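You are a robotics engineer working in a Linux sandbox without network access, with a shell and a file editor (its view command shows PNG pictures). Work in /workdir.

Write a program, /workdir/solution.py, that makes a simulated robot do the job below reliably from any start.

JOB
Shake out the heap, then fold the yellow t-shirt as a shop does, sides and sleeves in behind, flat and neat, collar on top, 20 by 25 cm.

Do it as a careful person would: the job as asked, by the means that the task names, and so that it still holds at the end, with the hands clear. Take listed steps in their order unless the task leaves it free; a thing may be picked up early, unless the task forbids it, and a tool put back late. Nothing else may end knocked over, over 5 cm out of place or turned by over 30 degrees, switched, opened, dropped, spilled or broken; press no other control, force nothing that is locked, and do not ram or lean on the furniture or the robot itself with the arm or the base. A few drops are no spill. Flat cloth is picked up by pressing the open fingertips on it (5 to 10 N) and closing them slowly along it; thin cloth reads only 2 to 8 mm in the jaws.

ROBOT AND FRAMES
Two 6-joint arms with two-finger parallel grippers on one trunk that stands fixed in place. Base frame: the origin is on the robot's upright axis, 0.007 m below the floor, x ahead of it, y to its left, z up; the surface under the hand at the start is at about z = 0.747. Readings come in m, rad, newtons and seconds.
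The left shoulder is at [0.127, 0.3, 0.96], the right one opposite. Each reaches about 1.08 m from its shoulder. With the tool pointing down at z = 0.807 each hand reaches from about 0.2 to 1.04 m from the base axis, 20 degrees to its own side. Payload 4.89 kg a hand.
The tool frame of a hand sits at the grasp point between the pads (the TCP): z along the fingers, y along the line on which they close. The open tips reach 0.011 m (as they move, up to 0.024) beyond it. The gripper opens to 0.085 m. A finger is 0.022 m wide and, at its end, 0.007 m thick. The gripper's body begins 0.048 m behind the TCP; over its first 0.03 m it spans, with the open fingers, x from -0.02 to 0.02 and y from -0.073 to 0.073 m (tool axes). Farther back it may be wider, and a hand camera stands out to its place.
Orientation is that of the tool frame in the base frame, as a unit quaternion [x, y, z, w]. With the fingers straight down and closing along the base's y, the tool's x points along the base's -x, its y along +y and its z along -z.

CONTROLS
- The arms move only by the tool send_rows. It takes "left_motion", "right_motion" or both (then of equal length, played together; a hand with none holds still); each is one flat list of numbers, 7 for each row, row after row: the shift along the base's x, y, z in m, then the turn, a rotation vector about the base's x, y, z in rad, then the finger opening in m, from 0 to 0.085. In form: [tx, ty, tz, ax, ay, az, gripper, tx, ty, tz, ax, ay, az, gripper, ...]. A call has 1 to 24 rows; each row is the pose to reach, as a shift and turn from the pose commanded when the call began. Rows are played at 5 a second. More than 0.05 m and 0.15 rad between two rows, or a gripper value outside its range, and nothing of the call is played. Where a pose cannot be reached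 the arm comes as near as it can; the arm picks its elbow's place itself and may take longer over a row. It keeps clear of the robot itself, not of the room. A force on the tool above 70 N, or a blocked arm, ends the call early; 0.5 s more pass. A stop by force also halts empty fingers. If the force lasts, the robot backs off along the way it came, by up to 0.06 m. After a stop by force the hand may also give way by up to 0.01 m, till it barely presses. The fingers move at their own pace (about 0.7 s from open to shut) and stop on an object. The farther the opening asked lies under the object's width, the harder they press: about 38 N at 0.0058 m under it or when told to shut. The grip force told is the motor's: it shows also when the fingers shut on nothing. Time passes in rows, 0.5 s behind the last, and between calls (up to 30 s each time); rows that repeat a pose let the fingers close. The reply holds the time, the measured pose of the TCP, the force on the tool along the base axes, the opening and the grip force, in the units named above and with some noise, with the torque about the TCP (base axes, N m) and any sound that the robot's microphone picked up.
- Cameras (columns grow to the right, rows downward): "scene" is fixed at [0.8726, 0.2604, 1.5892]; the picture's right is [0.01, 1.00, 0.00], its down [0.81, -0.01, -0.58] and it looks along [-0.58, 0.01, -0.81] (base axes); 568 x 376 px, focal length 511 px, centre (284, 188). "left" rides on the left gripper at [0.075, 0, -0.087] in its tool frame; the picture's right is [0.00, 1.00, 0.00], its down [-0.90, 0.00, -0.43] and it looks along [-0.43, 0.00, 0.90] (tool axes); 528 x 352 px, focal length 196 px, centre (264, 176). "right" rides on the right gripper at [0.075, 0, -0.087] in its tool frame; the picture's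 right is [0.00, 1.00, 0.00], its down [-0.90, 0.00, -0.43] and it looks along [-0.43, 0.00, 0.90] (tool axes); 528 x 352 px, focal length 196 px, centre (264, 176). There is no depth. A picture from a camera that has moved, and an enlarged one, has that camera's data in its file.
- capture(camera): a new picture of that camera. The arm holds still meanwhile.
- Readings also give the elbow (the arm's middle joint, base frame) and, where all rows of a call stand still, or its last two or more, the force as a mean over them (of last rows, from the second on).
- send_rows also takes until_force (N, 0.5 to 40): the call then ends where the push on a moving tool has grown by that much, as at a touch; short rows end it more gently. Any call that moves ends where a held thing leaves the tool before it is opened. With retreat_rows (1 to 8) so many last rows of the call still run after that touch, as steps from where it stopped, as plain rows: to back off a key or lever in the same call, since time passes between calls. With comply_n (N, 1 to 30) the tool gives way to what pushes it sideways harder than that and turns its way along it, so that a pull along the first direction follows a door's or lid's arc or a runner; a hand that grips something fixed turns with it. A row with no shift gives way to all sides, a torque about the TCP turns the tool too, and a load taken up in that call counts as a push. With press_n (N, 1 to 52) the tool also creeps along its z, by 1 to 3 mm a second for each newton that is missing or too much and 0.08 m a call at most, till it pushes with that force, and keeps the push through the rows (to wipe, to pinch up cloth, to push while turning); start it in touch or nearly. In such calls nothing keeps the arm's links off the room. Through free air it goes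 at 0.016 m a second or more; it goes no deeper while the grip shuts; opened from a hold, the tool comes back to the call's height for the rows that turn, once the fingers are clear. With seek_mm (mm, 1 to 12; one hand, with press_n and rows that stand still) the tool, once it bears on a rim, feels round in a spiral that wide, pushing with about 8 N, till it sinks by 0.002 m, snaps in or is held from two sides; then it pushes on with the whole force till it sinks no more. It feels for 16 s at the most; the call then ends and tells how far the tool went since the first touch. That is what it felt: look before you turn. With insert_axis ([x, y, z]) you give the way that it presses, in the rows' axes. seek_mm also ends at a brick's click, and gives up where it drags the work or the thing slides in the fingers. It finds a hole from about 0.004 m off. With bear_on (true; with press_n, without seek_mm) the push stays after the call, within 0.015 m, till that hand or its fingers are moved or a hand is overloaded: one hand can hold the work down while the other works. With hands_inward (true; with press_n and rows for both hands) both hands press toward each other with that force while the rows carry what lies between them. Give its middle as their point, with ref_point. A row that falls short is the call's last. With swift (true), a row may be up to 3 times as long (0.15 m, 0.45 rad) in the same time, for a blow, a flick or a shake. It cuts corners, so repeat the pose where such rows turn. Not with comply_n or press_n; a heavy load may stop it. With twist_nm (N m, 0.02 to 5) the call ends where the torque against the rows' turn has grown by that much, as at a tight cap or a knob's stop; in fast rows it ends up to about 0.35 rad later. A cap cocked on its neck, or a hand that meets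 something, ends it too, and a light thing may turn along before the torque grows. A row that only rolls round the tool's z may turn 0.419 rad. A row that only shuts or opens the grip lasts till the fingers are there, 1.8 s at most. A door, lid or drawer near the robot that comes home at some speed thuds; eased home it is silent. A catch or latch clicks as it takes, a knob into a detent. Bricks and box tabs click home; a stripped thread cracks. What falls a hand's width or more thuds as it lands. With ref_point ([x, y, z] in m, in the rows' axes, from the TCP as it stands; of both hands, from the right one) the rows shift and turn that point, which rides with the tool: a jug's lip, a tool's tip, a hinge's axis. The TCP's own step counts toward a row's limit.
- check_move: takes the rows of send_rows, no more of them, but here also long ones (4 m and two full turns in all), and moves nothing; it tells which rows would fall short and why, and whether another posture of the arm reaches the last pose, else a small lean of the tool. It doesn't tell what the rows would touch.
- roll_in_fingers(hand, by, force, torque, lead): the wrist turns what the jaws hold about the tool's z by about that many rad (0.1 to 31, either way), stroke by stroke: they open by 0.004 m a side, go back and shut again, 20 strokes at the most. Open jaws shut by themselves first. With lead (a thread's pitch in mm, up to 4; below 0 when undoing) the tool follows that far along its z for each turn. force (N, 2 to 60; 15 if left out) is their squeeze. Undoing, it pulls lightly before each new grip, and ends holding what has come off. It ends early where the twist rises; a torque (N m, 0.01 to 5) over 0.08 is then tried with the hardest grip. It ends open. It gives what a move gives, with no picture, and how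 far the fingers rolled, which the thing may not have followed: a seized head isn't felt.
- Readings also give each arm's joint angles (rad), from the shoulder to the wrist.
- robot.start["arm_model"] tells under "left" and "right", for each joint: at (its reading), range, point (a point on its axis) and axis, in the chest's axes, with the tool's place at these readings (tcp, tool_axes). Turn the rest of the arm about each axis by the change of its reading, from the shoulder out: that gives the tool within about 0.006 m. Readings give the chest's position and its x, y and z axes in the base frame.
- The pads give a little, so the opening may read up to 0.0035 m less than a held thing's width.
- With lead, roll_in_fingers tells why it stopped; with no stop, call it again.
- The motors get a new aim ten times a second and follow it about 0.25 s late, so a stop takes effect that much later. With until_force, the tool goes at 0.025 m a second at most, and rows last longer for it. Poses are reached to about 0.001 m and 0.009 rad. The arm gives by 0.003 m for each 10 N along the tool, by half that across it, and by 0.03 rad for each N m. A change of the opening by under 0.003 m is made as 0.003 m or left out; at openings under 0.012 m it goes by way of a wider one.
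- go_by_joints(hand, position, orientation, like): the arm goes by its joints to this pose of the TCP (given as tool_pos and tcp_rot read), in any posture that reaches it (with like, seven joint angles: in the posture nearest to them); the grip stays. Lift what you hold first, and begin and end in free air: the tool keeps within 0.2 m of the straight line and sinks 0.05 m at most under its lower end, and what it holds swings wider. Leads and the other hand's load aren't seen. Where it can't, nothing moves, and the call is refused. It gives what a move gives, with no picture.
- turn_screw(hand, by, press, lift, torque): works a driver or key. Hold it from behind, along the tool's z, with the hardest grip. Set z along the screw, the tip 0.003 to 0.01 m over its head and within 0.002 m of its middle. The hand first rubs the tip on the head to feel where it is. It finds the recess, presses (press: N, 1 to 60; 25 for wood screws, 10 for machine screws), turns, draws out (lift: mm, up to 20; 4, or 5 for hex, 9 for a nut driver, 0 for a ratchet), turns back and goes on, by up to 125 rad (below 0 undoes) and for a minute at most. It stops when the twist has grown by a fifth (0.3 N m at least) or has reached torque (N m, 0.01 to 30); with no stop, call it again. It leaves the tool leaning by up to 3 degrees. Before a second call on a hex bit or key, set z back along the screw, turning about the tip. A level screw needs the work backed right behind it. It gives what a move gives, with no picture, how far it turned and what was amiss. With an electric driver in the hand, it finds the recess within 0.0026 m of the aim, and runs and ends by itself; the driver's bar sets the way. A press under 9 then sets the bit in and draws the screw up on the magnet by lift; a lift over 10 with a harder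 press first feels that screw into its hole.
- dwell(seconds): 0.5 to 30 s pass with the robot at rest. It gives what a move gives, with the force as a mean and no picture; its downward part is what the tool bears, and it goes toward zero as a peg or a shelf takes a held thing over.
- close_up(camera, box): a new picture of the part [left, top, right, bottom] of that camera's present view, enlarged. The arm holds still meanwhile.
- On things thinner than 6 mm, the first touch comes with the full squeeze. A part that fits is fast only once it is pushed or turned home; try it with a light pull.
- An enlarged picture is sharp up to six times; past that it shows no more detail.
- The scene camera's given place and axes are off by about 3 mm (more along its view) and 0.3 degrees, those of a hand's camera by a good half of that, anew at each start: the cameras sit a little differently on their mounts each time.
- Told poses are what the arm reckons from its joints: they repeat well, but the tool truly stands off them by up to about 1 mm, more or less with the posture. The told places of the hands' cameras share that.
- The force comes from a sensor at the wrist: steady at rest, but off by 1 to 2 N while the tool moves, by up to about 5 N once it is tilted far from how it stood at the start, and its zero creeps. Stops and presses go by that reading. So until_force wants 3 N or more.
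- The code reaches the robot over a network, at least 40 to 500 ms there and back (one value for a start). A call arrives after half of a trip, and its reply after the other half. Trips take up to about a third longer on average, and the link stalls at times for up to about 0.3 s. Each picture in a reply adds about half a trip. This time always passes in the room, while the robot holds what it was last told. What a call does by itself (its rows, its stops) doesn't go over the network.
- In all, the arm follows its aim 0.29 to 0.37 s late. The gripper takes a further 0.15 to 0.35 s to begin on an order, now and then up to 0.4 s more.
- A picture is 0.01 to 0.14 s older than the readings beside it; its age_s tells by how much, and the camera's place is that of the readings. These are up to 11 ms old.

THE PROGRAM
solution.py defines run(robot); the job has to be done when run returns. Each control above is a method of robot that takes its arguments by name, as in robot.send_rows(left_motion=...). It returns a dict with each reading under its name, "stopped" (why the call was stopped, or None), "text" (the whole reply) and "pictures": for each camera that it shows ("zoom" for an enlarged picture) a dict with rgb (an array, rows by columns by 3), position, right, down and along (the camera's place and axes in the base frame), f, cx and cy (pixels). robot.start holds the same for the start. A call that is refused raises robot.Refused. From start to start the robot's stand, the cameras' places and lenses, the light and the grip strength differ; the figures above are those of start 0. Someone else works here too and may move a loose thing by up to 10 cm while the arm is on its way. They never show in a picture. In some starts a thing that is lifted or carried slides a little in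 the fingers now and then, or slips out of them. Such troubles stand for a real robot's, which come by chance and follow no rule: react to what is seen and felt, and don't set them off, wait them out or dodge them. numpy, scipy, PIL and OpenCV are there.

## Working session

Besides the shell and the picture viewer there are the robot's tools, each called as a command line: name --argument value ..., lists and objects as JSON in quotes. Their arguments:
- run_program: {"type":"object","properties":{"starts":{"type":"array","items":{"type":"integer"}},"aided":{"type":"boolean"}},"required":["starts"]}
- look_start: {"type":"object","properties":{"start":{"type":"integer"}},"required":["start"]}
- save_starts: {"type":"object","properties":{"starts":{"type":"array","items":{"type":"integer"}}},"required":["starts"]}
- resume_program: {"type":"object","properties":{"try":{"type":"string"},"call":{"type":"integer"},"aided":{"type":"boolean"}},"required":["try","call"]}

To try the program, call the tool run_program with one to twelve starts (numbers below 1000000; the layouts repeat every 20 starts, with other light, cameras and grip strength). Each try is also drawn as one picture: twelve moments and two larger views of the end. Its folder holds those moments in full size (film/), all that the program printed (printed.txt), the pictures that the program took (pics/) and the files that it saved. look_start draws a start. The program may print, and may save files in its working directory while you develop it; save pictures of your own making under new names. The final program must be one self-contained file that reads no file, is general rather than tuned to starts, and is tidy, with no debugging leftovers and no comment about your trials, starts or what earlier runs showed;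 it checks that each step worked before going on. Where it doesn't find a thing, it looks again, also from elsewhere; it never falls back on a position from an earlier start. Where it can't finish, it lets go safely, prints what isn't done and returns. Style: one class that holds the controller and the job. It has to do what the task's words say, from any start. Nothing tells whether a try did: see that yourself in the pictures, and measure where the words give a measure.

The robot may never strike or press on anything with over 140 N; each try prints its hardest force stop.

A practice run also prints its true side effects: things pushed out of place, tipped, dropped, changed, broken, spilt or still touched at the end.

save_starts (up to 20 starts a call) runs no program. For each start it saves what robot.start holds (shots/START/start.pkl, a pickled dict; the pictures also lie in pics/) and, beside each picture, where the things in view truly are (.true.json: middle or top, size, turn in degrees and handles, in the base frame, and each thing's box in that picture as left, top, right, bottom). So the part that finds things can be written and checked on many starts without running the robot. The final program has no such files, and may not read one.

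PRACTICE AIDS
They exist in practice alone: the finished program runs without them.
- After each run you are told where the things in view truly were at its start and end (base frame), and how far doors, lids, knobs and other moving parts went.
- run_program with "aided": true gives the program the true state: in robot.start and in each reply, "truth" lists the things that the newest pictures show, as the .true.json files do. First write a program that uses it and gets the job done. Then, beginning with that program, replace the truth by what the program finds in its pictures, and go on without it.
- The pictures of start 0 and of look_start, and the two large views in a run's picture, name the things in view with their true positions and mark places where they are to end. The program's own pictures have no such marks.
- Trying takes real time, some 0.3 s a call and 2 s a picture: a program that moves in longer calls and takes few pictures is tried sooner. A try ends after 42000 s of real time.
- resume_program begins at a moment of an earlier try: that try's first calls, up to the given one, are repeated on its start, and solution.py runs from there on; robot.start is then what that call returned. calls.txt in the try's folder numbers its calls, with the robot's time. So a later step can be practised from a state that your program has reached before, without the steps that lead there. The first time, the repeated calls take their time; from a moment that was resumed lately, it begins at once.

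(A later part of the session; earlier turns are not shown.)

run_program --starts '[14]'

```text
start 14: the program ran to its end; ended at 62 s after 30 calls; force stops 0; side effects: none; picture: runs/007_start14/film.png
truly, at the start (base frame, m): yellow t-shirt middle [0.603, -0.017, 0.766], its own corners (two of the hem, then the upper outer ends) [[0.683, -0.028, 0.732], [0.606, -0.04, 0.732], [0.594, 0.083, 0.732], [0.657, -0.094, 0.733]], the middle of its top edge [0.516, 0.044, 0.732], 17% lying open
truly, at the end (base frame, m): yellow t-shirt middle [0.603, -0.017, 0.766], its own corners (two of the hem, then the upper outer ends) [[0.683, -0.028, 0.732], [0.606, -0.04, 0.732], [0.594, 0.083, 0.732], [0.657, -0.094, 0.733]], the middle of its top edge [0.516, 0.044, 0.732], 17% lying open
```

```bash
cd /workdir; ls runs | tail -20; cat runs/006_start3/log.txt; echo ------; cat runs/007_start14/log.txt
```

```text
004_start14
004_start2
004_start4
004_start5
004_start6
004_start7
005_start0
005_start1
005_start10
005_start11
005_start13
005_start14
005_start2
005_start3
005_start4
005_start5
005_start6
005_start7
006_start3
007_start14
t0 1799039007.755
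#1 real 1 cpu 0.0 sim 1.5 send_rows {'left_motion': 4, 'right_motion': 4, 'swift': True} | l [0.3595, 0.1699, 1.3596] F[0.0, -0.6, -0.6] o0.0852 g0.1 | r [0.36, -0.1699, 1.3595] F[0.4, -0.1, -0.3] o0.0852 g0.0
#2 real 2 cpu 0.0 sim None capture {'camera': 'left'}
      ! taken
#3 real 2 cpu 0.0 sim None capture {'camera': 'right'}
      ! taken
#4 real 6 cpu 0.3 sim 6.3 send_rows {'left_motion': 15, 'right_motion': 15} | l [0.6307, 0.3277, 0.8054] F[0.6, -0.3, 0.0] o0.0356 g0.1 | r [0.5624, -0.2082, 0.8061] F[0.5, -0.1, 1.1] o0.0352 g0.0
#5 real 9 cpu 0.0 sim 9.1 send_rows {'left_motion': 2, 'until_force': 4.0} | l [0.6302, 0.3267, 0.7644] F[0.1, -0.7, 1.2] o0.0356 g0.0
      ! stopped in row 2 (left hand): the force on the tool changed by as much as was asked; the commanded pose now lies on the row's line, as far along as the tool got
#6 real 10 cpu 0.0 sim 10.3 dwell {'seconds': 0.5} | l [0.6302, 0.3267, 0.7644] F[-0.5, -0.4, 0.2] o0.0356 g0.0 | r [0.5621, -0.2081, 0.8059] F[-0.1, 0.3, 0.3] o0.0352 g0.0
touch left [0.25, 0.27, 0.019, 0.0, -0.0, 0.004]
#7 real 13 cpu 0.0 sim 13.2 send_rows {'right_motion': 2, 'until_force': 4.0} | r [0.5623, -0.208, 0.7642] F[0.2, 0.0, 0.7] o0.0352 g0.0
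      ! stopped in row 2 (right hand): the force on the tool changed by as much as was asked; the commanded pose now lies on the row's line, as far along as the tool got
#8 real 14 cpu 0.0 sim 14.4 dwell {'seconds': 0.5} | l [0.6302, 0.3267, 0.7644] F[-0.3, -0.5, 0.4] o0.0356 g0.1 | r [0.5623, -0.208, 0.7642] F[0.0, 0.0, 0.8] o0.0352 g0.1
touch right [0.25, -0.269, 0.019, 0.004, -0.0, 0.006]
#9 real 15 cpu 0.0 sim 15.5 send_rows {'left_motion': 1, 'right_motion': 1} | l [0.63, 0.3268, 0.8049] F[0.4, -0.9, -0.6] o0.0356 g0.2 | r [0.5621, -0.209, 0.805] F[0.0, 0.1, -0.2] o0.0352 g0.0
#10 real 16 cpu 0.0 sim 16.6 send_rows {'left_motion': 1, 'right_motion': 1} | l [0.6305, 0.3279, 0.7708] F[0.5, -0.2, -0.5] o0.0356 g0.1 | r [0.5619, -0.2089, 0.7695] F[0.5, 0.0, 0.3] o0.0352 g0.1
#11 real 20 cpu 0.0 sim 20.4 send_rows {'left_motion': 6, 'right_motion': 6, 'press_n': 7.0} | l [0.6303, 0.3278, 0.7654] F[-1.2, -0.2, 8.1] o0.0 g44.8 | r [0.5615, -0.209, 0.765] F[-0.7, -0.4, 5.9] o0.0 g44.3
drift 0.0 6 0.02 0.02
#12 real 23 cpu 0.0 sim 22.2 send_rows {'left_motion': 1, 'right_motion': 1} | l [0.6303, 0.3267, 0.8016] F[0.2, -0.1, -0.6] o0.0348 g0.0 | r [0.5626, -0.208, 0.8029] F[0.0, 0.0, -0.2] o0.0348 g0.0
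#13 real 24 cpu 0.0 sim 23.2 send_rows {'left_motion': 1, 'right_motion': 1} | l [0.6303, 0.3271, 0.7703] F[0.1, -0.3, 0.1] o0.0348 g0.0 | r [0.5619, -0.2089, 0.7706] F[0.7, 0.1, 0.4] o0.0348 g0.0
#14 real 27 cpu 0.0 sim 26.6 send_rows {'left_motion': 6, 'right_motion': 6, 'press_n': 7.0} | l [0.6321, 0.327, 0.7652] F[-1.6, -0.4, 7.2] o0.0 g43.1 | r [0.564, -0.209, 0.765] F[-3.2, 0.3, 6.2] o0.0 g42.6
drift 0.0 6 0.02 0.02
#15 real 29 cpu 0.0 sim 28.3 send_rows {'left_motion': 1, 'right_motion': 1} | l [0.6306, 0.3268, 0.8024] F[0.0, -0.3, -0.5] o0.0348 g0.1 | r [0.5631, -0.2087, 0.8024] F[0.2, -0.5, 0.1] o0.0348 g0.2
#16 real 30 cpu 0.0 sim 29.3 send_rows {'left_motion': 1, 'right_motion': 1} | l [0.6307, 0.3269, 0.77] F[-0.3, -0.1, -0.1] o0.0348 g0.1 | r [0.5619, -0.2084, 0.7708] F[0.4, 0.0, 0.7] o0.0348 g0.1
#17 real 32 cpu 0.0 sim 31.4 send_rows {'left_motion': 6, 'right_motion': 6, 'press_n': 7.0} | l [0.638, 0.327, 0.7652] F[-0.7, -0.6, 0.7] o0.0 g43.9 | r [0.5687, -0.2097, 0.7657] F[0.1, 0.3, 0.4] o0.0 g43.5
drift 0.001 6 0.02 0.021
#18 real 34 cpu 0.0 sim 33.0 send_rows {'left_motion': 1, 'right_motion': 1} | l [0.6298, 0.3267, 0.805] F[-0.1, 0.0, -0.3] o0.0348 g0.2 | r [0.5625, -0.2087, 0.8049] F[0.0, -0.1, -0.3] o0.0348 g0.1
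#19 real 35 cpu 0.0 sim 34.0 send_rows {'left_motion': 1, 'right_motion': 1} | l [0.6305, 0.3269, 0.7702] F[0.7, -0.1, -0.2] o0.0348 g0.1 | r [0.5614, -0.2084, 0.7701] F[0.3, 0.0, 0.2] o0.0348 g0.0
#20 real 38 cpu 0.0 sim 37.0 send_rows {'left_motion': 4, 'right_motion': 4, 'press_n': 7.0} | l [0.6302, 0.3268, 0.765] F[-1.3, 0.3, 7.2] o0.0 g44.3 | r [0.5617, -0.2082, 0.7649] F[-1.6, 0.0, 7.8] o0.0 g42.3
drift 0.0 4 0.02 0.02
#21 real 40 cpu 0.0 sim 38.7 send_rows {'left_motion': 1, 'right_motion': 1} | l [0.6303, 0.3269, 0.8023] F[0.6, -0.2, -1.0] o0.0348 g0.1 | r [0.5621, -0.2086, 0.8027] F[-0.2, -0.4, 0.2] o0.0348 g0.1
#22 real 41 cpu 0.0 sim 39.8 send_rows {'left_motion': 1, 'right_motion': 1} | l [0.6302, 0.3268, 0.7704] F[0.3, -0.7, -0.8] o0.0348 g0.0 | r [0.5621, -0.2088, 0.77] F[0.3, 0.0, -0.3] o0.0348 g0.0
#23 real 43 cpu 0.0 sim 41.6 send_rows {'left_motion': 2, 'right_motion': 2, 'press_n': 7.0} | l [0.6301, 0.3269, 0.7675] F[0.1, -0.2, 0.4] o0.0 g44.1 | r [0.562, -0.2083, 0.7659] F[-0.2, 0.1, 0.7] o0.0 g43.5
drift 0.0 2 0.022 0.021
#24 real 48 cpu 0.0 sim 45.9 send_rows {'left_motion': 17, 'right_motion': 17} | l [0.764, 0.1894, 0.9943] F[-0.1, 0.3, -0.3] o0.0 g43.5 | r [0.726, -0.1086, 0.9939] F[0.2, -0.1, 0.1] o0.0 g44.3
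#25 real 49 cpu 0.0 sim 47.2 send_rows {'left_motion': 2, 'right_motion': 2} | l [0.7561, 0.1294, 0.9952] F[0.2, -0.4, -0.9] o0.0 g44.2 | r [0.7344, -0.0489, 0.9953] F[0.6, 0.2, 0.1] o0.0 g43.9
0.09 [0.4, 0.09, 0.25, -1.566, -0.003, -0.0] [0.401, -0.09, 0.25, 1.569, -0.001, 0.001]
#26 real 51 cpu 0.0 sim 48.3 send_rows {'left_motion': 1, 'right_motion': 1} | l [0.7551, 0.1197, 0.9955] F[-0.1, -0.2, -0.3] o0.0 g43.9 | r [0.7344, -0.0392, 0.9956] F[0.0, -0.3, 0.2] o0.0 g43.9
0.08 [0.4, 0.08, 0.251, -1.566, -0.004, -0.002] [0.399, -0.08, 0.251, 1.566, 0.0, 0.0]
#27 real 52 cpu 0.0 sim 49.3 send_rows {'left_motion': 1, 'right_motion': 1} | l [0.7542, 0.1107, 0.9944] F[0.1, -0.1, 0.1] o0.0 g44.0 | r [0.7366, -0.0293, 0.9945] F[-0.2, 0.0, -0.2] o0.0 g44.2
0.07 [0.4, 0.071, 0.249, -1.566, 0.006, 0.0] [0.4, -0.07, 0.25, 1.569, -0.0, 0.003]
#28 real 54 cpu 0.0 sim 50.6 send_rows {'left_motion': 1, 'right_motion': 1} | l [0.7527, 0.0987, 0.9956] F[-0.2, -0.1, 0.0] o0.0 g44.1 | r [0.7367, -0.0196, 0.9946] F[1.1, -0.7, 0.4] o0.0 g44.0
0.06 [0.4, 0.059, 0.251, -1.566, -0.003, -0.0] [0.399, -0.06, 0.25, 1.569, -0.0, 0.003]
#29 real 55 cpu 0.0 sim None capture {'camera': 'scene'}
      ! taken
#30 real 55 cpu 0.0 sim None capture {'camera': 'left'}
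      ! taken
t1 1799039063.22
------
t0 1799039102.549
#1 real 2 cpu 0.0 sim 2.7 send_rows {'left_motion': 5, 'right_motion': 5, 'swift': True} | l [0.361, 0.17, 1.3601] F[-0.5, 0.2, -0.4] o0.0851 g0.0 | r [0.3608, -0.1694, 1.3603] F[-0.2, -0.7, -0.5] o0.0851 g0.0
#2 real 3 cpu 0.0 sim None capture {'camera': 'left'}
      ! taken
#3 real 3 cpu 0.0 sim None capture {'camera': 'right'}
      ! taken
#4 real 7 cpu 0.3 sim 7.9 send_rows {'left_motion': 14, 'right_motion': 14} | l [0.6229, 0.3269, 0.805] F[0.0, 0.1, 0.2] o0.0347 g0.0 | r [0.5755, -0.2117, 0.8047] F[0.1, -0.2, 0.3] o0.0353 g0.0
#5 real 10 cpu 0.0 sim 11.0 send_rows {'left_motion': 2, 'until_force': 4.0} | l [0.6224, 0.3273, 0.754] F[-0.5, 0.1, 2.0] o0.0347 g0.1
      ! stopped in row 2 (left hand): the force on the tool changed by as much as was asked; the commanded pose now lies on the row's line, as far along as the tool got
#6 real 11 cpu 0.0 sim 12.1 dwell {'seconds': 0.5} | l [0.6223, 0.3273, 0.754] F[-0.2, -0.2, 0.4] o0.0347 g0.0 | r [0.5755, -0.2117, 0.8048] F[0.6, -0.5, 0.4] o0.0353 g0.1
touch left [0.249, 0.27, 0.009, 0.001, 0.002, -0.002]
#7 real 14 cpu 0.0 sim 15.4 send_rows {'right_motion': 2, 'until_force': 4.0} | r [0.5758, -0.2115, 0.7536] F[0.7, -0.3, 0.9] o0.0353 g0.0
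      ! stopped in row 2 (right hand): the force on the tool changed by as much as was asked; the commanded pose now lies on the row's line, as far along as the tool got
#8 real 15 cpu 0.0 sim 16.5 dwell {'seconds': 0.5} | l [0.6223, 0.3273, 0.754] F[-0.6, 0.3, 0.4] o0.0347 g0.1 | r [0.5757, -0.2115, 0.7536] F[0.6, -0.3, 0.2] o0.0353 g0.0
touch right [0.25, -0.271, 0.009, 0.003, 0.002, -0.004]
#9 real 16 cpu 0.0 sim 17.7 send_rows {'left_motion': 2, 'right_motion': 2} | l [0.6224, 0.3267, 0.8049] F[-0.3, 0.1, 0.0] o0.0347 g0.0 | r [0.575, -0.211, 0.8044] F[0.4, -0.8, -0.2] o0.0353 g0.0
#10 real 17 cpu 0.0 sim 18.7 send_rows {'left_motion': 1, 'right_motion': 1} | l [0.6237, 0.327, 0.7603] F[-0.5, -0.2, -0.2] o0.0347 g0.1 | r [0.5761, -0.2103, 0.7603] F[0.0, -0.3, 0.1] o0.0353 g0.2
#11 real 24 cpu 0.0 sim 26.5 send_rows {'left_motion': 6, 'right_motion': 6, 'press_n': 7.0} | l [0.6232, 0.3273, 0.7548] F[-1.4, 0.0, 5.7] o0.0 g57.0 | r [0.5759, -0.2105, 0.7544] F[-0.9, -0.3, 5.7] o0.0 g0.4
drift 0.0 6 0.01 0.009
#12 real 26 cpu 0.0 sim 28.4 send_rows {'left_motion': 2, 'right_motion': 2} | l [0.6223, 0.3271, 0.8026] F[-0.2, 0.1, -0.6] o0.0347 g0.0 | r [0.5761, -0.2112, 0.8032] F[-0.2, -0.3, -0.5] o0.0347 g0.1
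#13 real 27 cpu 0.0 sim 29.4 send_rows {'left_motion': 1, 'right_motion': 1} | l [0.624, 0.3266, 0.7605] F[0.0, 0.2, -0.1] o0.0347 g0.0 | r [0.5761, -0.2114, 0.7589] F[0.2, -0.7, 0.0] o0.0347 g0.1
#14 real 34 cpu 0.0 sim 36.9 send_rows {'left_motion': 6, 'right_motion': 6, 'press_n': 7.0} | l [0.6252, 0.3266, 0.7547] F[-3.7, -0.4, 6.1] o0.0 g61.3 | r [0.5773, -0.2107, 0.7545] F[-1.8, 1.8, 8.1] o0.0017 g0.1
drift 0.0 6 0.01 0.009
#15 real 37 cpu 0.0 sim 38.8 send_rows {'left_motion': 2, 'right_motion': 2} | l [0.6237, 0.3271, 0.8028] F[-0.6, -0.1, -0.7] o0.0347 g0.0 | r [0.5763, -0.2116, 0.8022] F[0.2, -0.2, -0.7] o0.0356 g0.0
#16 real 37 cpu 0.0 sim 39.9 send_rows {'left_motion': 1, 'right_motion': 1} | l [0.6227, 0.3264, 0.7603] F[0.1, 0.1, 0.7] o0.0347 g0.1 | r [0.5753, -0.2109, 0.7597] F[0.3, -0.5, 0.1] o0.0356 g0.0
#17 real 40 cpu 0.0 sim 41.9 send_rows {'left_motion': 6, 'right_motion': 6, 'press_n': 7.0} | l [0.63, 0.3259, 0.755] F[0.6, 0.1, 1.7] o0.0 g61.1 | r [0.5829, -0.2113, 0.7545] F[-2.8, 1.0, 5.6] o0.0 g61.9
drift 0.001 6 0.01 0.009
#18 real 42 cpu 0.0 sim 43.8 send_rows {'left_motion': 2, 'right_motion': 2} | l [0.6224, 0.327, 0.8042] F[-0.4, 0.2, -0.3] o0.0347 g0.0 | r [0.5762, -0.2113, 0.8027] F[0.3, -0.6, -0.5] o0.0347 g0.0
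#19 real 43 cpu 0.0 sim 44.9 send_rows {'left_motion': 1, 'right_motion': 1} | l [0.6235, 0.3273, 0.7598] F[-0.4, 0.6, -0.2] o0.0347 g0.1 | r [0.5762, -0.2113, 0.7593] F[0.6, -0.7, 0.2] o0.0347 g0.0
#20 real 46 cpu 0.0 sim 47.6 send_rows {'left_motion': 4, 'right_motion': 4, 'press_n': 7.0} | l [0.6236, 0.3272, 0.7548] F[-2.1, 0.3, 7.5] o0.0 g61.5 | r [0.5758, -0.2114, 0.7543] F[-0.8, -0.6, 7.7] o0.0 g61.3
drift 0.0 4 0.01 0.009
#21 real 48 cpu 0.0 sim 49.6 send_rows {'left_motion': 2, 'right_motion': 2} | l [0.6226, 0.327, 0.8025] F[-0.1, 0.3, -0.6] o0.0347 g0.0 | r [0.5758, -0.2107, 0.8025] F[0.4, -0.5, -0.4] o0.0347 g0.0
#22 real 49 cpu 0.0 sim 50.8 send_rows {'left_motion': 1, 'right_motion': 1} | l [0.6231, 0.3269, 0.7603] F[-0.2, 0.4, 0.2] o0.0347 g0.0 | r [0.5754, -0.2108, 0.7596] F[0.1, -0.6, 0.7] o0.0347 g0.1
#23 real 51 cpu 0.0 sim 52.6 send_rows {'left_motion': 2, 'right_motion': 2, 'press_n': 7.0} | l [0.6232, 0.3269, 0.7555] F[-0.4, 0.6, 0.3] o0.0 g61.7 | r [0.5752, -0.2106, 0.7558] F[0.4, -0.1, -0.4] o0.0 g60.8
drift 0.0 2 0.01 0.011
#24 real 57 cpu 0.0 sim 56.9 send_rows {'left_motion': 17, 'right_motion': 17} | l [0.7614, 0.1941, 0.9953] F[-0.7, 0.3, -0.5] o0.0 g61.6 | r [0.7359, -0.1046, 0.9943] F[-0.2, -0.6, 0.1] o0.0 g61.3
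#25 real 59 cpu 0.0 sim 58.1 send_rows {'left_motion': 2, 'right_motion': 2} | l [0.7562, 0.1347, 0.9949] F[-0.3, 0.9, -0.1] o0.0 g61.6 | r [0.7403, -0.045, 0.9951] F[1.0, -0.7, -0.4] o0.0 g62.0
0.09 [0.4, 0.09, 0.25, -1.57, -0.001, -0.004] [0.399, -0.09, 0.25, 1.572, 0.006, 0.0]
#26 real 61 cpu 0.0 sim 59.1 send_rows {'left_motion': 1, 'right_motion': 1} | l [0.756, 0.125, 0.9952] F[-0.8, 0.6, 0.1] o0.0 g61.8 | r [0.7421, -0.0348, 0.9951] F[0.4, -0.6, -0.5] o0.0 g61.7
0.08 [0.4, 0.08, 0.25, -1.57, 0.003, 0.0] [0.4, -0.08, 0.25, 1.572, 0.003, 0.0]
#27 real 62 cpu 0.0 sim 60.1 send_rows {'left_motion': 1, 'right_motion': 1} | l [0.7548, 0.115, 0.9949] F[0.0, 0.9, 0.3] o0.0 g61.7 | r [0.7433, -0.0249, 0.9953] F[0.7, -0.6, -0.1] o0.0 g61.8
0.07 [0.4, 0.07, 0.25, -1.57, 0.006, 0.0] [0.401, -0.07, 0.25, 1.572, -0.009, 0.002]
#28 real 63 cpu 0.0 sim 61.2 send_rows {'left_motion': 1, 'right_motion': 1} | l [0.7539, 0.1041, 0.9947] F[-0.8, 0.6, 0.0] o0.0 g61.2 | r [0.7434, -0.0147, 0.9943] F[0.1, -0.8, -0.4] o0.0 g61.1
0.06 [0.4, 0.059, 0.25, -1.57, -0.003, -0.003] [0.4, -0.06, 0.249, 1.572, 0.003, 0.0]
#29 real 64 cpu 0.0 sim None capture {'camera': 'scene'}
      ! taken
#30 real 64 cpu 0.0 sim None capture {'camera': 'left'}
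      ! taken
t1 1799039166.81
```

```bash
cd /workdir; cat dev/core.py; echo ------; cat dev/dbg.py; echo -----; cat dev/e4.py
```

```text
import cv2
import numpy as np
from scipy import ndimage
from scipy.spatial.transform import Rotation

cv2.setNumThreads(1)

HANDS = ("left", "right")
SIDE = {"left": 1.0, "right": -1.0}
OTHER = {"left": "right", "right": "left"}
TOOL_DOWN = Rotation.from_quat([0, 1, 0, 0])
PIXEL = 0.002
TABLE_DEPTH = 0.80
TIP = 0.024


class Trouble(Exception):
    pass


def unit(v):
    v = np.asarray(v, float)
    return v / max(np.linalg.norm(v), 1e-9)


def perp(v):
    return np.array([-v[1], v[0]])


def wrap(a, period=2 * np.pi):
    return (a + period / 2) % period - period / 2


class Core:
    def __init__(self, robot):
        self.robot = robot
        self.state = robot.start
        self.turn = Rotation.identity()
        self.origin = np.array([0.0, 0.0, 0.745])
        self.half_width = 0.675
        self.grip = {h: 0.085 if self.state[h + "_opening"] > 0.02 else 0.0 for h in HANDS}
        self.touched = False

    # ---- frames
    def to_base(self, p):
        return self.turn.apply(p) + self.origin

    def to_table(self, p):
        return self.turn.inv().apply(np.asarray(p, float) - self.origin)

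    def pose(self, hand):
        """x, y, z, yaw and the lean (a level rotation vector) in the table frame."""
        rot = self.turn.inv() * Rotation.from_quat(self.state[hand + "_tcp_rot"]) * TOOL_DOWN.inv()
        q = rot.as_quat()
        yaw = wrap(2 * np.arctan2(q[2], q[3]))
        lean = (rot * Rotation.from_rotvec([0, 0, -yaw])).as_rotvec()
        return np.r_[self.to_table(self.state[hand + "_tool_pos"]), yaw, lean[:2]]

    def rotation(self, pose):
        return (self.turn * Rotation.from_rotvec([pose[4], pose[5], 0])
                * Rotation.from_rotvec([0, 0, pose[3]]) * TOOL_DOWN)

    def shoulder(self, hand):
        return self.to_table([0.06, 0.42 * SIDE[hand], 0.96])

    def joints(self, hand, pose):
        """Elbow, end of the forearm, wrist and TCP in the table frame, and the arm's stretch."""
        side, foot = SIDE[hand], self.shoulder(hand)
        along = (self.turn.inv() * self.rotation(pose)).apply([0, 0, 1])
        wrist = pose[:3] - 0.242 * along
        d = (wrist - foot)[:2]
        bearing = np.arctan2(d[1], d[0]) + side * np.arcsin(min(0.134 / np.linalg.norm(d), 1))
        out = np.array([np.cos(bearing), np.sin(bearing), 0])
        across = np.array([-out[1], out[0], 0])
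        knuckle = wrist - 0.1 * unit(np.cross(along, across))
        r, h = (knuckle - foot) @ out, knuckle[2] - foot[2]
        stretch = np.hypot(r, h)
        rise = np.arctan2(h, r) + np.arccos(np.clip((stretch ** 2 + 0.425 ** 2 - 0.392 ** 2) / (0.85 * stretch), -1, 1))
        elbow = foot + 0.425 * (np.cos(rise) * out + np.sin(rise) * np.array([0, 0, 1]))
        return np.array([elbow - 0.138 * side * across, elbow, knuckle + 0.127 * side * across, knuckle, wrist, pose[:3]]), stretch

    def at(self, hand, xy, z, yaw=None, lean=(0.0, 0.0)):
        """A pose with the fingers down, leant outward as far as the arm's reach needs."""
        yaw = self.pose(hand)[3] if yaw is None else yaw
        outward = -perp(unit(np.asarray(xy[:2]) - self.shoulder(hand)[:2]))
        for tilt in np.arange(0, 1.7, 0.05):
            pose = np.r_[xy[:2], z, yaw, np.asarray(lean) + tilt * outward]
            if self.joints(hand, pose)[1] < 0.785:
                break
        return pose

    # ---- motion
    def send(self, rows, **options):
        """rows: hand -> list of (pose, opening)."""
        count = max(len(r) for r in rows.values())
        for first in range(0, count, 24):
            motions = {}
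            for hand, way in rows.items():
                here = np.array(self.state[hand + "_tool_pos"])
                back = Rotation.from_quat(self.state[hand + "_tcp_rot"]).inv()
                flat = []
                for pose, opening in way[first:first + 24]:
                    flat += [*(self.to_base(pose[:3]) - here), *(self.rotation(pose) * back).as_rotvec(), opening]
                    self.grip[hand] = opening
                motions[hand + "_motion"] = [float(v) for v in flat]
            self.state = self.robot.send_rows(**motions, **options)
            if self.state["stopped"]:
                break
        return self.state["stopped"]

    def rows(self, ways, step=0.047, turn=0.135, grips=None):
        """Cuts ways (hand -> poses, the same number for each hand) into rows of an even pace."""
        ways = {h: np.array([self.pose(h), *w]) for h, w in ways.items()}
        legs = len(next(iter(ways.values()))) - 1
        cost = np.full(legs, 1e-6)
        for way in ways.values():
            d = np.diff(way, axis=0)
            spin = np.hypot(d[:, 3], np.linalg.norm(d[:, 4:], axis=1))
            spin = spin + 0.5 * np.minimum(np.abs(d[:, 3]), np.linalg.norm(d[:, 4:], axis=1))
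            cost = np.maximum(cost, np.maximum(np.linalg.norm(d[:, :3], axis=1) / step, spin / turn))
        marks = np.r_[0, np.cumsum(cost)]
        times = np.linspace(0, marks[-1], int(np.ceil(marks[-1])) + 1)[1:]
        grips = {**self.grip, **(grips or {})}
        return {h: [(np.array([np.interp(t, marks, c) for c in way.T]), grips[h]) for t in times]
                for h, way in ways.items()}

    def move(self, ways, step=0.047, grips=None, fast=False, **options):
        if fast:
            return self.send(self.rows(ways, 0.10, 0.3, grips), swift=True, **options)
        return self.send(self.rows(ways, step, grips=grips), **options)

    # ---- seeing
    def capture(self, camera):
        return self.robot.capture(camera=camera)["pictures"][camera]

    @staticmethod
    def project(pic, points):
        d = points - pic["position"]
        depth = np.maximum(d @ pic["along"], 1e-3)
        return (pic["cx"] + pic["f"] * (d @ pic["right"]) / depth,
                pic["cy"] + pic["f"] * (d @ pic["down"]) / depth)

    def sample(self, pic, image, points):
        u, v = self.project(pic, points)
        seen = (u >= 0) & (v >= 0) & (u <= image.shape[1] - 1) & (v <= image.shape[0] - 1)
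        return cv2.remap(image, u.astype("f4"), v.astype("f4"), cv2.INTER_LINEAR), seen

    def find_table(self, pics):
        step = 0.004
        xs, ys = np.arange(0.05, 1.1, step), np.arange(-1.1, 1.1, step)
        grid = np.stack([*np.meshgrid(xs, ys, indexing="ij"), np.full((len(xs), len(ys)), self.origin[2])], -1)
        rims = []
        for pic in pics:
            rgb = cv2.GaussianBlur(pic["rgb"].astype("f4"), (0, 0), 0.7) + 8
            rim = cv2.morphologyEx(np.log(rgb[..., 0] / rgb[..., 2]), cv2.MORPH_TOPHAT, np.ones((9, 9), "u1"))
            rims.append(np.minimum(rim, 0.3))

        def rim_map(yaw, rows=slice(None)):
            points = grid[rows] @ Rotation.from_rotvec([0, 0, yaw]).as_matrix().T
            views = [self.sample(pic, rim, points) for pic, rim in zip(pics, rims)]
            return np.nan_to_num(np.fmin.reduce([np.where(seen, v, np.nan) for v, seen in views]))

        near_rows = xs < 0.6
        yaw = 0.0
        for offsets in (np.arange(-24, 25, 1.0), np.arange(-0.75, 0.8, 0.25)):
            yaw = max(yaw + np.radians(offsets), key=lambda a: rim_map(a, near_rows).sum(1).max())
        rim = rim_map(yaw)
        row = int(np.argmax(rim[near_rows].sum(1)))
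        sides = np.percentile(rim[row:row + int(0.6 / step)], 40, axis=0)
        left, right = ys[np.argmax(sides * (ys > 0.2))], ys[np.argmax(sides * (ys < -0.2))]
        self.turn = Rotation.from_rotvec([0, 0, yaw])
        self.origin = self.turn.apply([xs[row], (left + right) / 2, self.origin[2]])
        self.half_width = (left - right) / 2

    # top view: row 0 is x = TABLE_DEPTH, column 0 is y = +0.68
    SHAPE = (430, 680)

    @staticmethod
    def to_cell(xy):
        xy = np.asarray(xy, float)
        return np.stack([(0.68 - xy[..., 1]) / PIXEL, (TABLE_DEPTH - xy[..., 0]) / PIXEL], -1)

    @staticmethod
    def from_cell(cell):
        cell = np.asarray(cell, float)
        return np.stack([TABLE_DEPTH - cell[..., 1] * PIXEL, 0.68 - cell[..., 0] * PIXEL], -1)

    def top_view(self, pic, z=0.003):
        cols, rows = np.meshgrid(np.arange(self.SHAPE[1]), np.arange(self.SHAPE[0]))
        xy = self.from_cell(np.stack([cols, rows], -1))
        points = np.dstack([xy, np.full(self.SHAPE, z)]) @ self.turn.as_matrix().T + self.origin
        rgb, seen = self.sample(pic, pic["rgb"], points)
        return rgb, seen

    def cloth_mask(self, pic, z=0.003):
        rgb, seen = self.top_view(pic, z)
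        rgb = cv2.GaussianBlur(rgb.astype("f4"), (0, 0), 0.8) + 4
        tint = np.log((rgb[..., 0] + rgb[..., 1]) / (2 * rgb[..., 2]))
        top = np.zeros(self.SHAPE, bool)
        top[10:390, 15:-15] = True
        bare = top & seen & (rgb.min(-1) > 50) & (tint < 0.25)
        tint -= np.median(tint[bare])
        mask = (seen & (tint > 0.42)).astype("u1")
        mask[:4] = 0
        mask = cv2.morphologyEx(mask, cv2.MORPH_OPEN, cv2.getStructuringElement(cv2.MORPH_ELLIPSE, (7, 7)))
        labels, n = ndimage.label(mask)
        if n == 0:
            return mask > 0
        return labels == 1 + np.argmax(np.bincount(labels.ravel())[1:])

    def points(self, mask):
        return self.from_cell(np.argwhere(mask)[:, ::-1])
------

import os, time, json, pickle, re
class Spy:
    """Development only: logs every call."""
    def __init__(self, robot):
        self.r = robot; self.start = robot.start; self.Refused = robot.Refused; self.t0 = time.time(); self.n = 0
        self.f = open("log.txt", "w"); self.truth = None; self.cpu = time.process_time()
        m = re.search(r"start(\d+)", os.getcwd()); self.number = int(m.group(1)) if m else 0
    def note(self, *a):
        print(*[np.round(x, 3).tolist() if isinstance(x, (np.ndarray, float)) else x for x in a], file=self.f, flush=True)
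    def __getattr__(self, name):
        fn = getattr(self.r, name)
        def call(**kw):
            cpu = time.process_time() - self.cpu
            r = fn(**kw); self.n += 1; self.cpu = time.process_time()
            opts = {k: (len(v) // 7 if k.endswith("motion") else v) for k, v in kw.items()}
            s = f"#{self.n} real {time.time()-self.t0:.0f} cpu {cpu:.1f} sim {r.get('time_s')} {name} {opts}"
            if "left_tool_pos" in r and name not in ("capture", "close_up", "check_move"):
                for h in ("left", "right"):
                    if h + "_motion" in kw or name != "send_rows":
                        s += f" | {h[0]} {r[h+'_tool_pos']} F{r[h+'_ft_force']} o{r[h+'_opening']} g{r[h+'_finger_force']}"
            for line in r.get("text", "").split("\n"):
                if line and not re.match(r"(time_s|left_|right_|chest|stops so far|(left|right) joints allow)", line): s += "\n      ! " + line[:250]
            for t in r.get("truth") or []:
                if "shirt" in t["name"] and t != self.truth and name in ("capture", "close_up"):
                    self.truth = t; s += "\n      truth " + json.dumps({k: v for k, v in t.items() if k not in ("name", "box", "corners")})
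            print(s, file=self.f, flush=True)
            return r
        return call
def save_view(job, name, pic, mask=None, marks=(), polys=(), z=0.003):
    rgb, _ = job.top_view(pic, z); rgb = np.ascontiguousarray(rgb)
    if mask is not None:
        cs, _ = cv2.findContours(mask.astype("u1"), cv2.RETR_LIST, cv2.CHAIN_APPROX_NONE); cv2.drawContours(rgb, cs, -1, (0, 255, 0), 1)
    for p in polys: cv2.polylines(rgb, [job.to_cell(np.asarray(p)[:, :2]).round().astype("i4")], True, (255, 0, 255), 1)
    for m in marks: cv2.circle(rgb, tuple(int(round(v)) for v in job.to_cell(np.asarray(m)[:2])), 4, (255, 0, 0), -1)
    t = job.robot.truth
    if t:
        for k, c in zip("HHSSN", t["own_corners"] + [t["neck"]]):
            cv2.putText(rgb, k, tuple(int(v) for v in job.to_cell(job.to_table(c)[:2]) + [-4, 4]), 0, 0.4, (0, 0, 255), 1)
    cv2.putText(rgb, f"{job.robot.number} {name} #{job.robot.n}" + (f" open {t['lies_open']}" if t else ""), (5, 422), 0, 0.6, (255, 255, 255), 2)
    cv2.imwrite(f"v{job.robot.n:03d}_{name}.png", rgb[..., ::-1])
    pickle.dump(dict(pic=pic, turn=job.turn.as_rotvec(), origin=job.origin, truth=t, poses={h: job.pose(h) for h in HANDS}, grip=dict(job.grip)), open(f"v{job.robot.n:03d}_{name}.pkl", "wb"))
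-----

class Job(Core):
    def go(self):
        self.robot.note("t0", time.time())
        self.move({h: [self.at(h, (0.36, 0.17 * SIDE[h]), 0.615, 0.0)] for h in HANDS}, fast=True)
        self.find_table([self.capture(h) for h in HANDS])
        xy = {"left": (0.25, 0.27), "right": (0.25, -0.27)}
        self.move({h: [self.at(h, xy[h], 0.2, 0.0), self.at(h, xy[h], 0.06, 0.0)] for h in HANDS}, grips={h: 0.035 for h in HANDS})
        z = {}
        for h in HANDS:
            self.move({h: [self.at(h, xy[h], -0.01)]}, until_force=4.0); self.state = self.robot.dwell(seconds=0.5); z[h] = self.pose(h)[2]
            self.robot.note("touch", h, self.pose(h))
        for drift, widths in ((0.0, [.035, .035, .023, .012, 0, 0]), (0.0004, [.035, .035, .023, .012, 0, 0]), (0.0012, [.035, .035, .023, .012, 0, 0]), (0.0, [.035, .035, .017, 0]), (0.0, [.035, 0])):
            self.move({h: [self.at(h, xy[h], 0.06)] for h in HANDS}, grips={h: 0.035 for h in HANDS})
            self.move({h: [self.at(h, xy[h], z[h] + 0.006)] for h in HANDS})
            try:
                self.send({h: [(self.pose(h) + [drift * (k + 1), 0, 0, 0, 0, 0], w) for k, w in enumerate(widths)] for h in HANDS}, press_n=7.0)
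            except self.robot.Refused as e: self.robot.note("refused", e)
            self.robot.note("drift", drift, len(widths), self.pose("left")[2], self.pose("right")[2])
        self.move({h: [self.at(h, xy[h], 0.25), self.at(h, (0.4, 0.15 * SIDE[h]), 0.25, -1.57 * SIDE[h])] for h in HANDS})
        for d in (0.09, 0.08, 0.07, 0.06):
            self.move({h: [self.at(h, (0.4, d * SIDE[h]), 0.25)] for h in HANDS}); self.robot.note(d, self.pose("left"), self.pose("right"))
        self.capture("scene"); self.capture("left")
        self.robot.note("t1", time.time())
def run(robot):
    Job(Spy(robot)).go()
```

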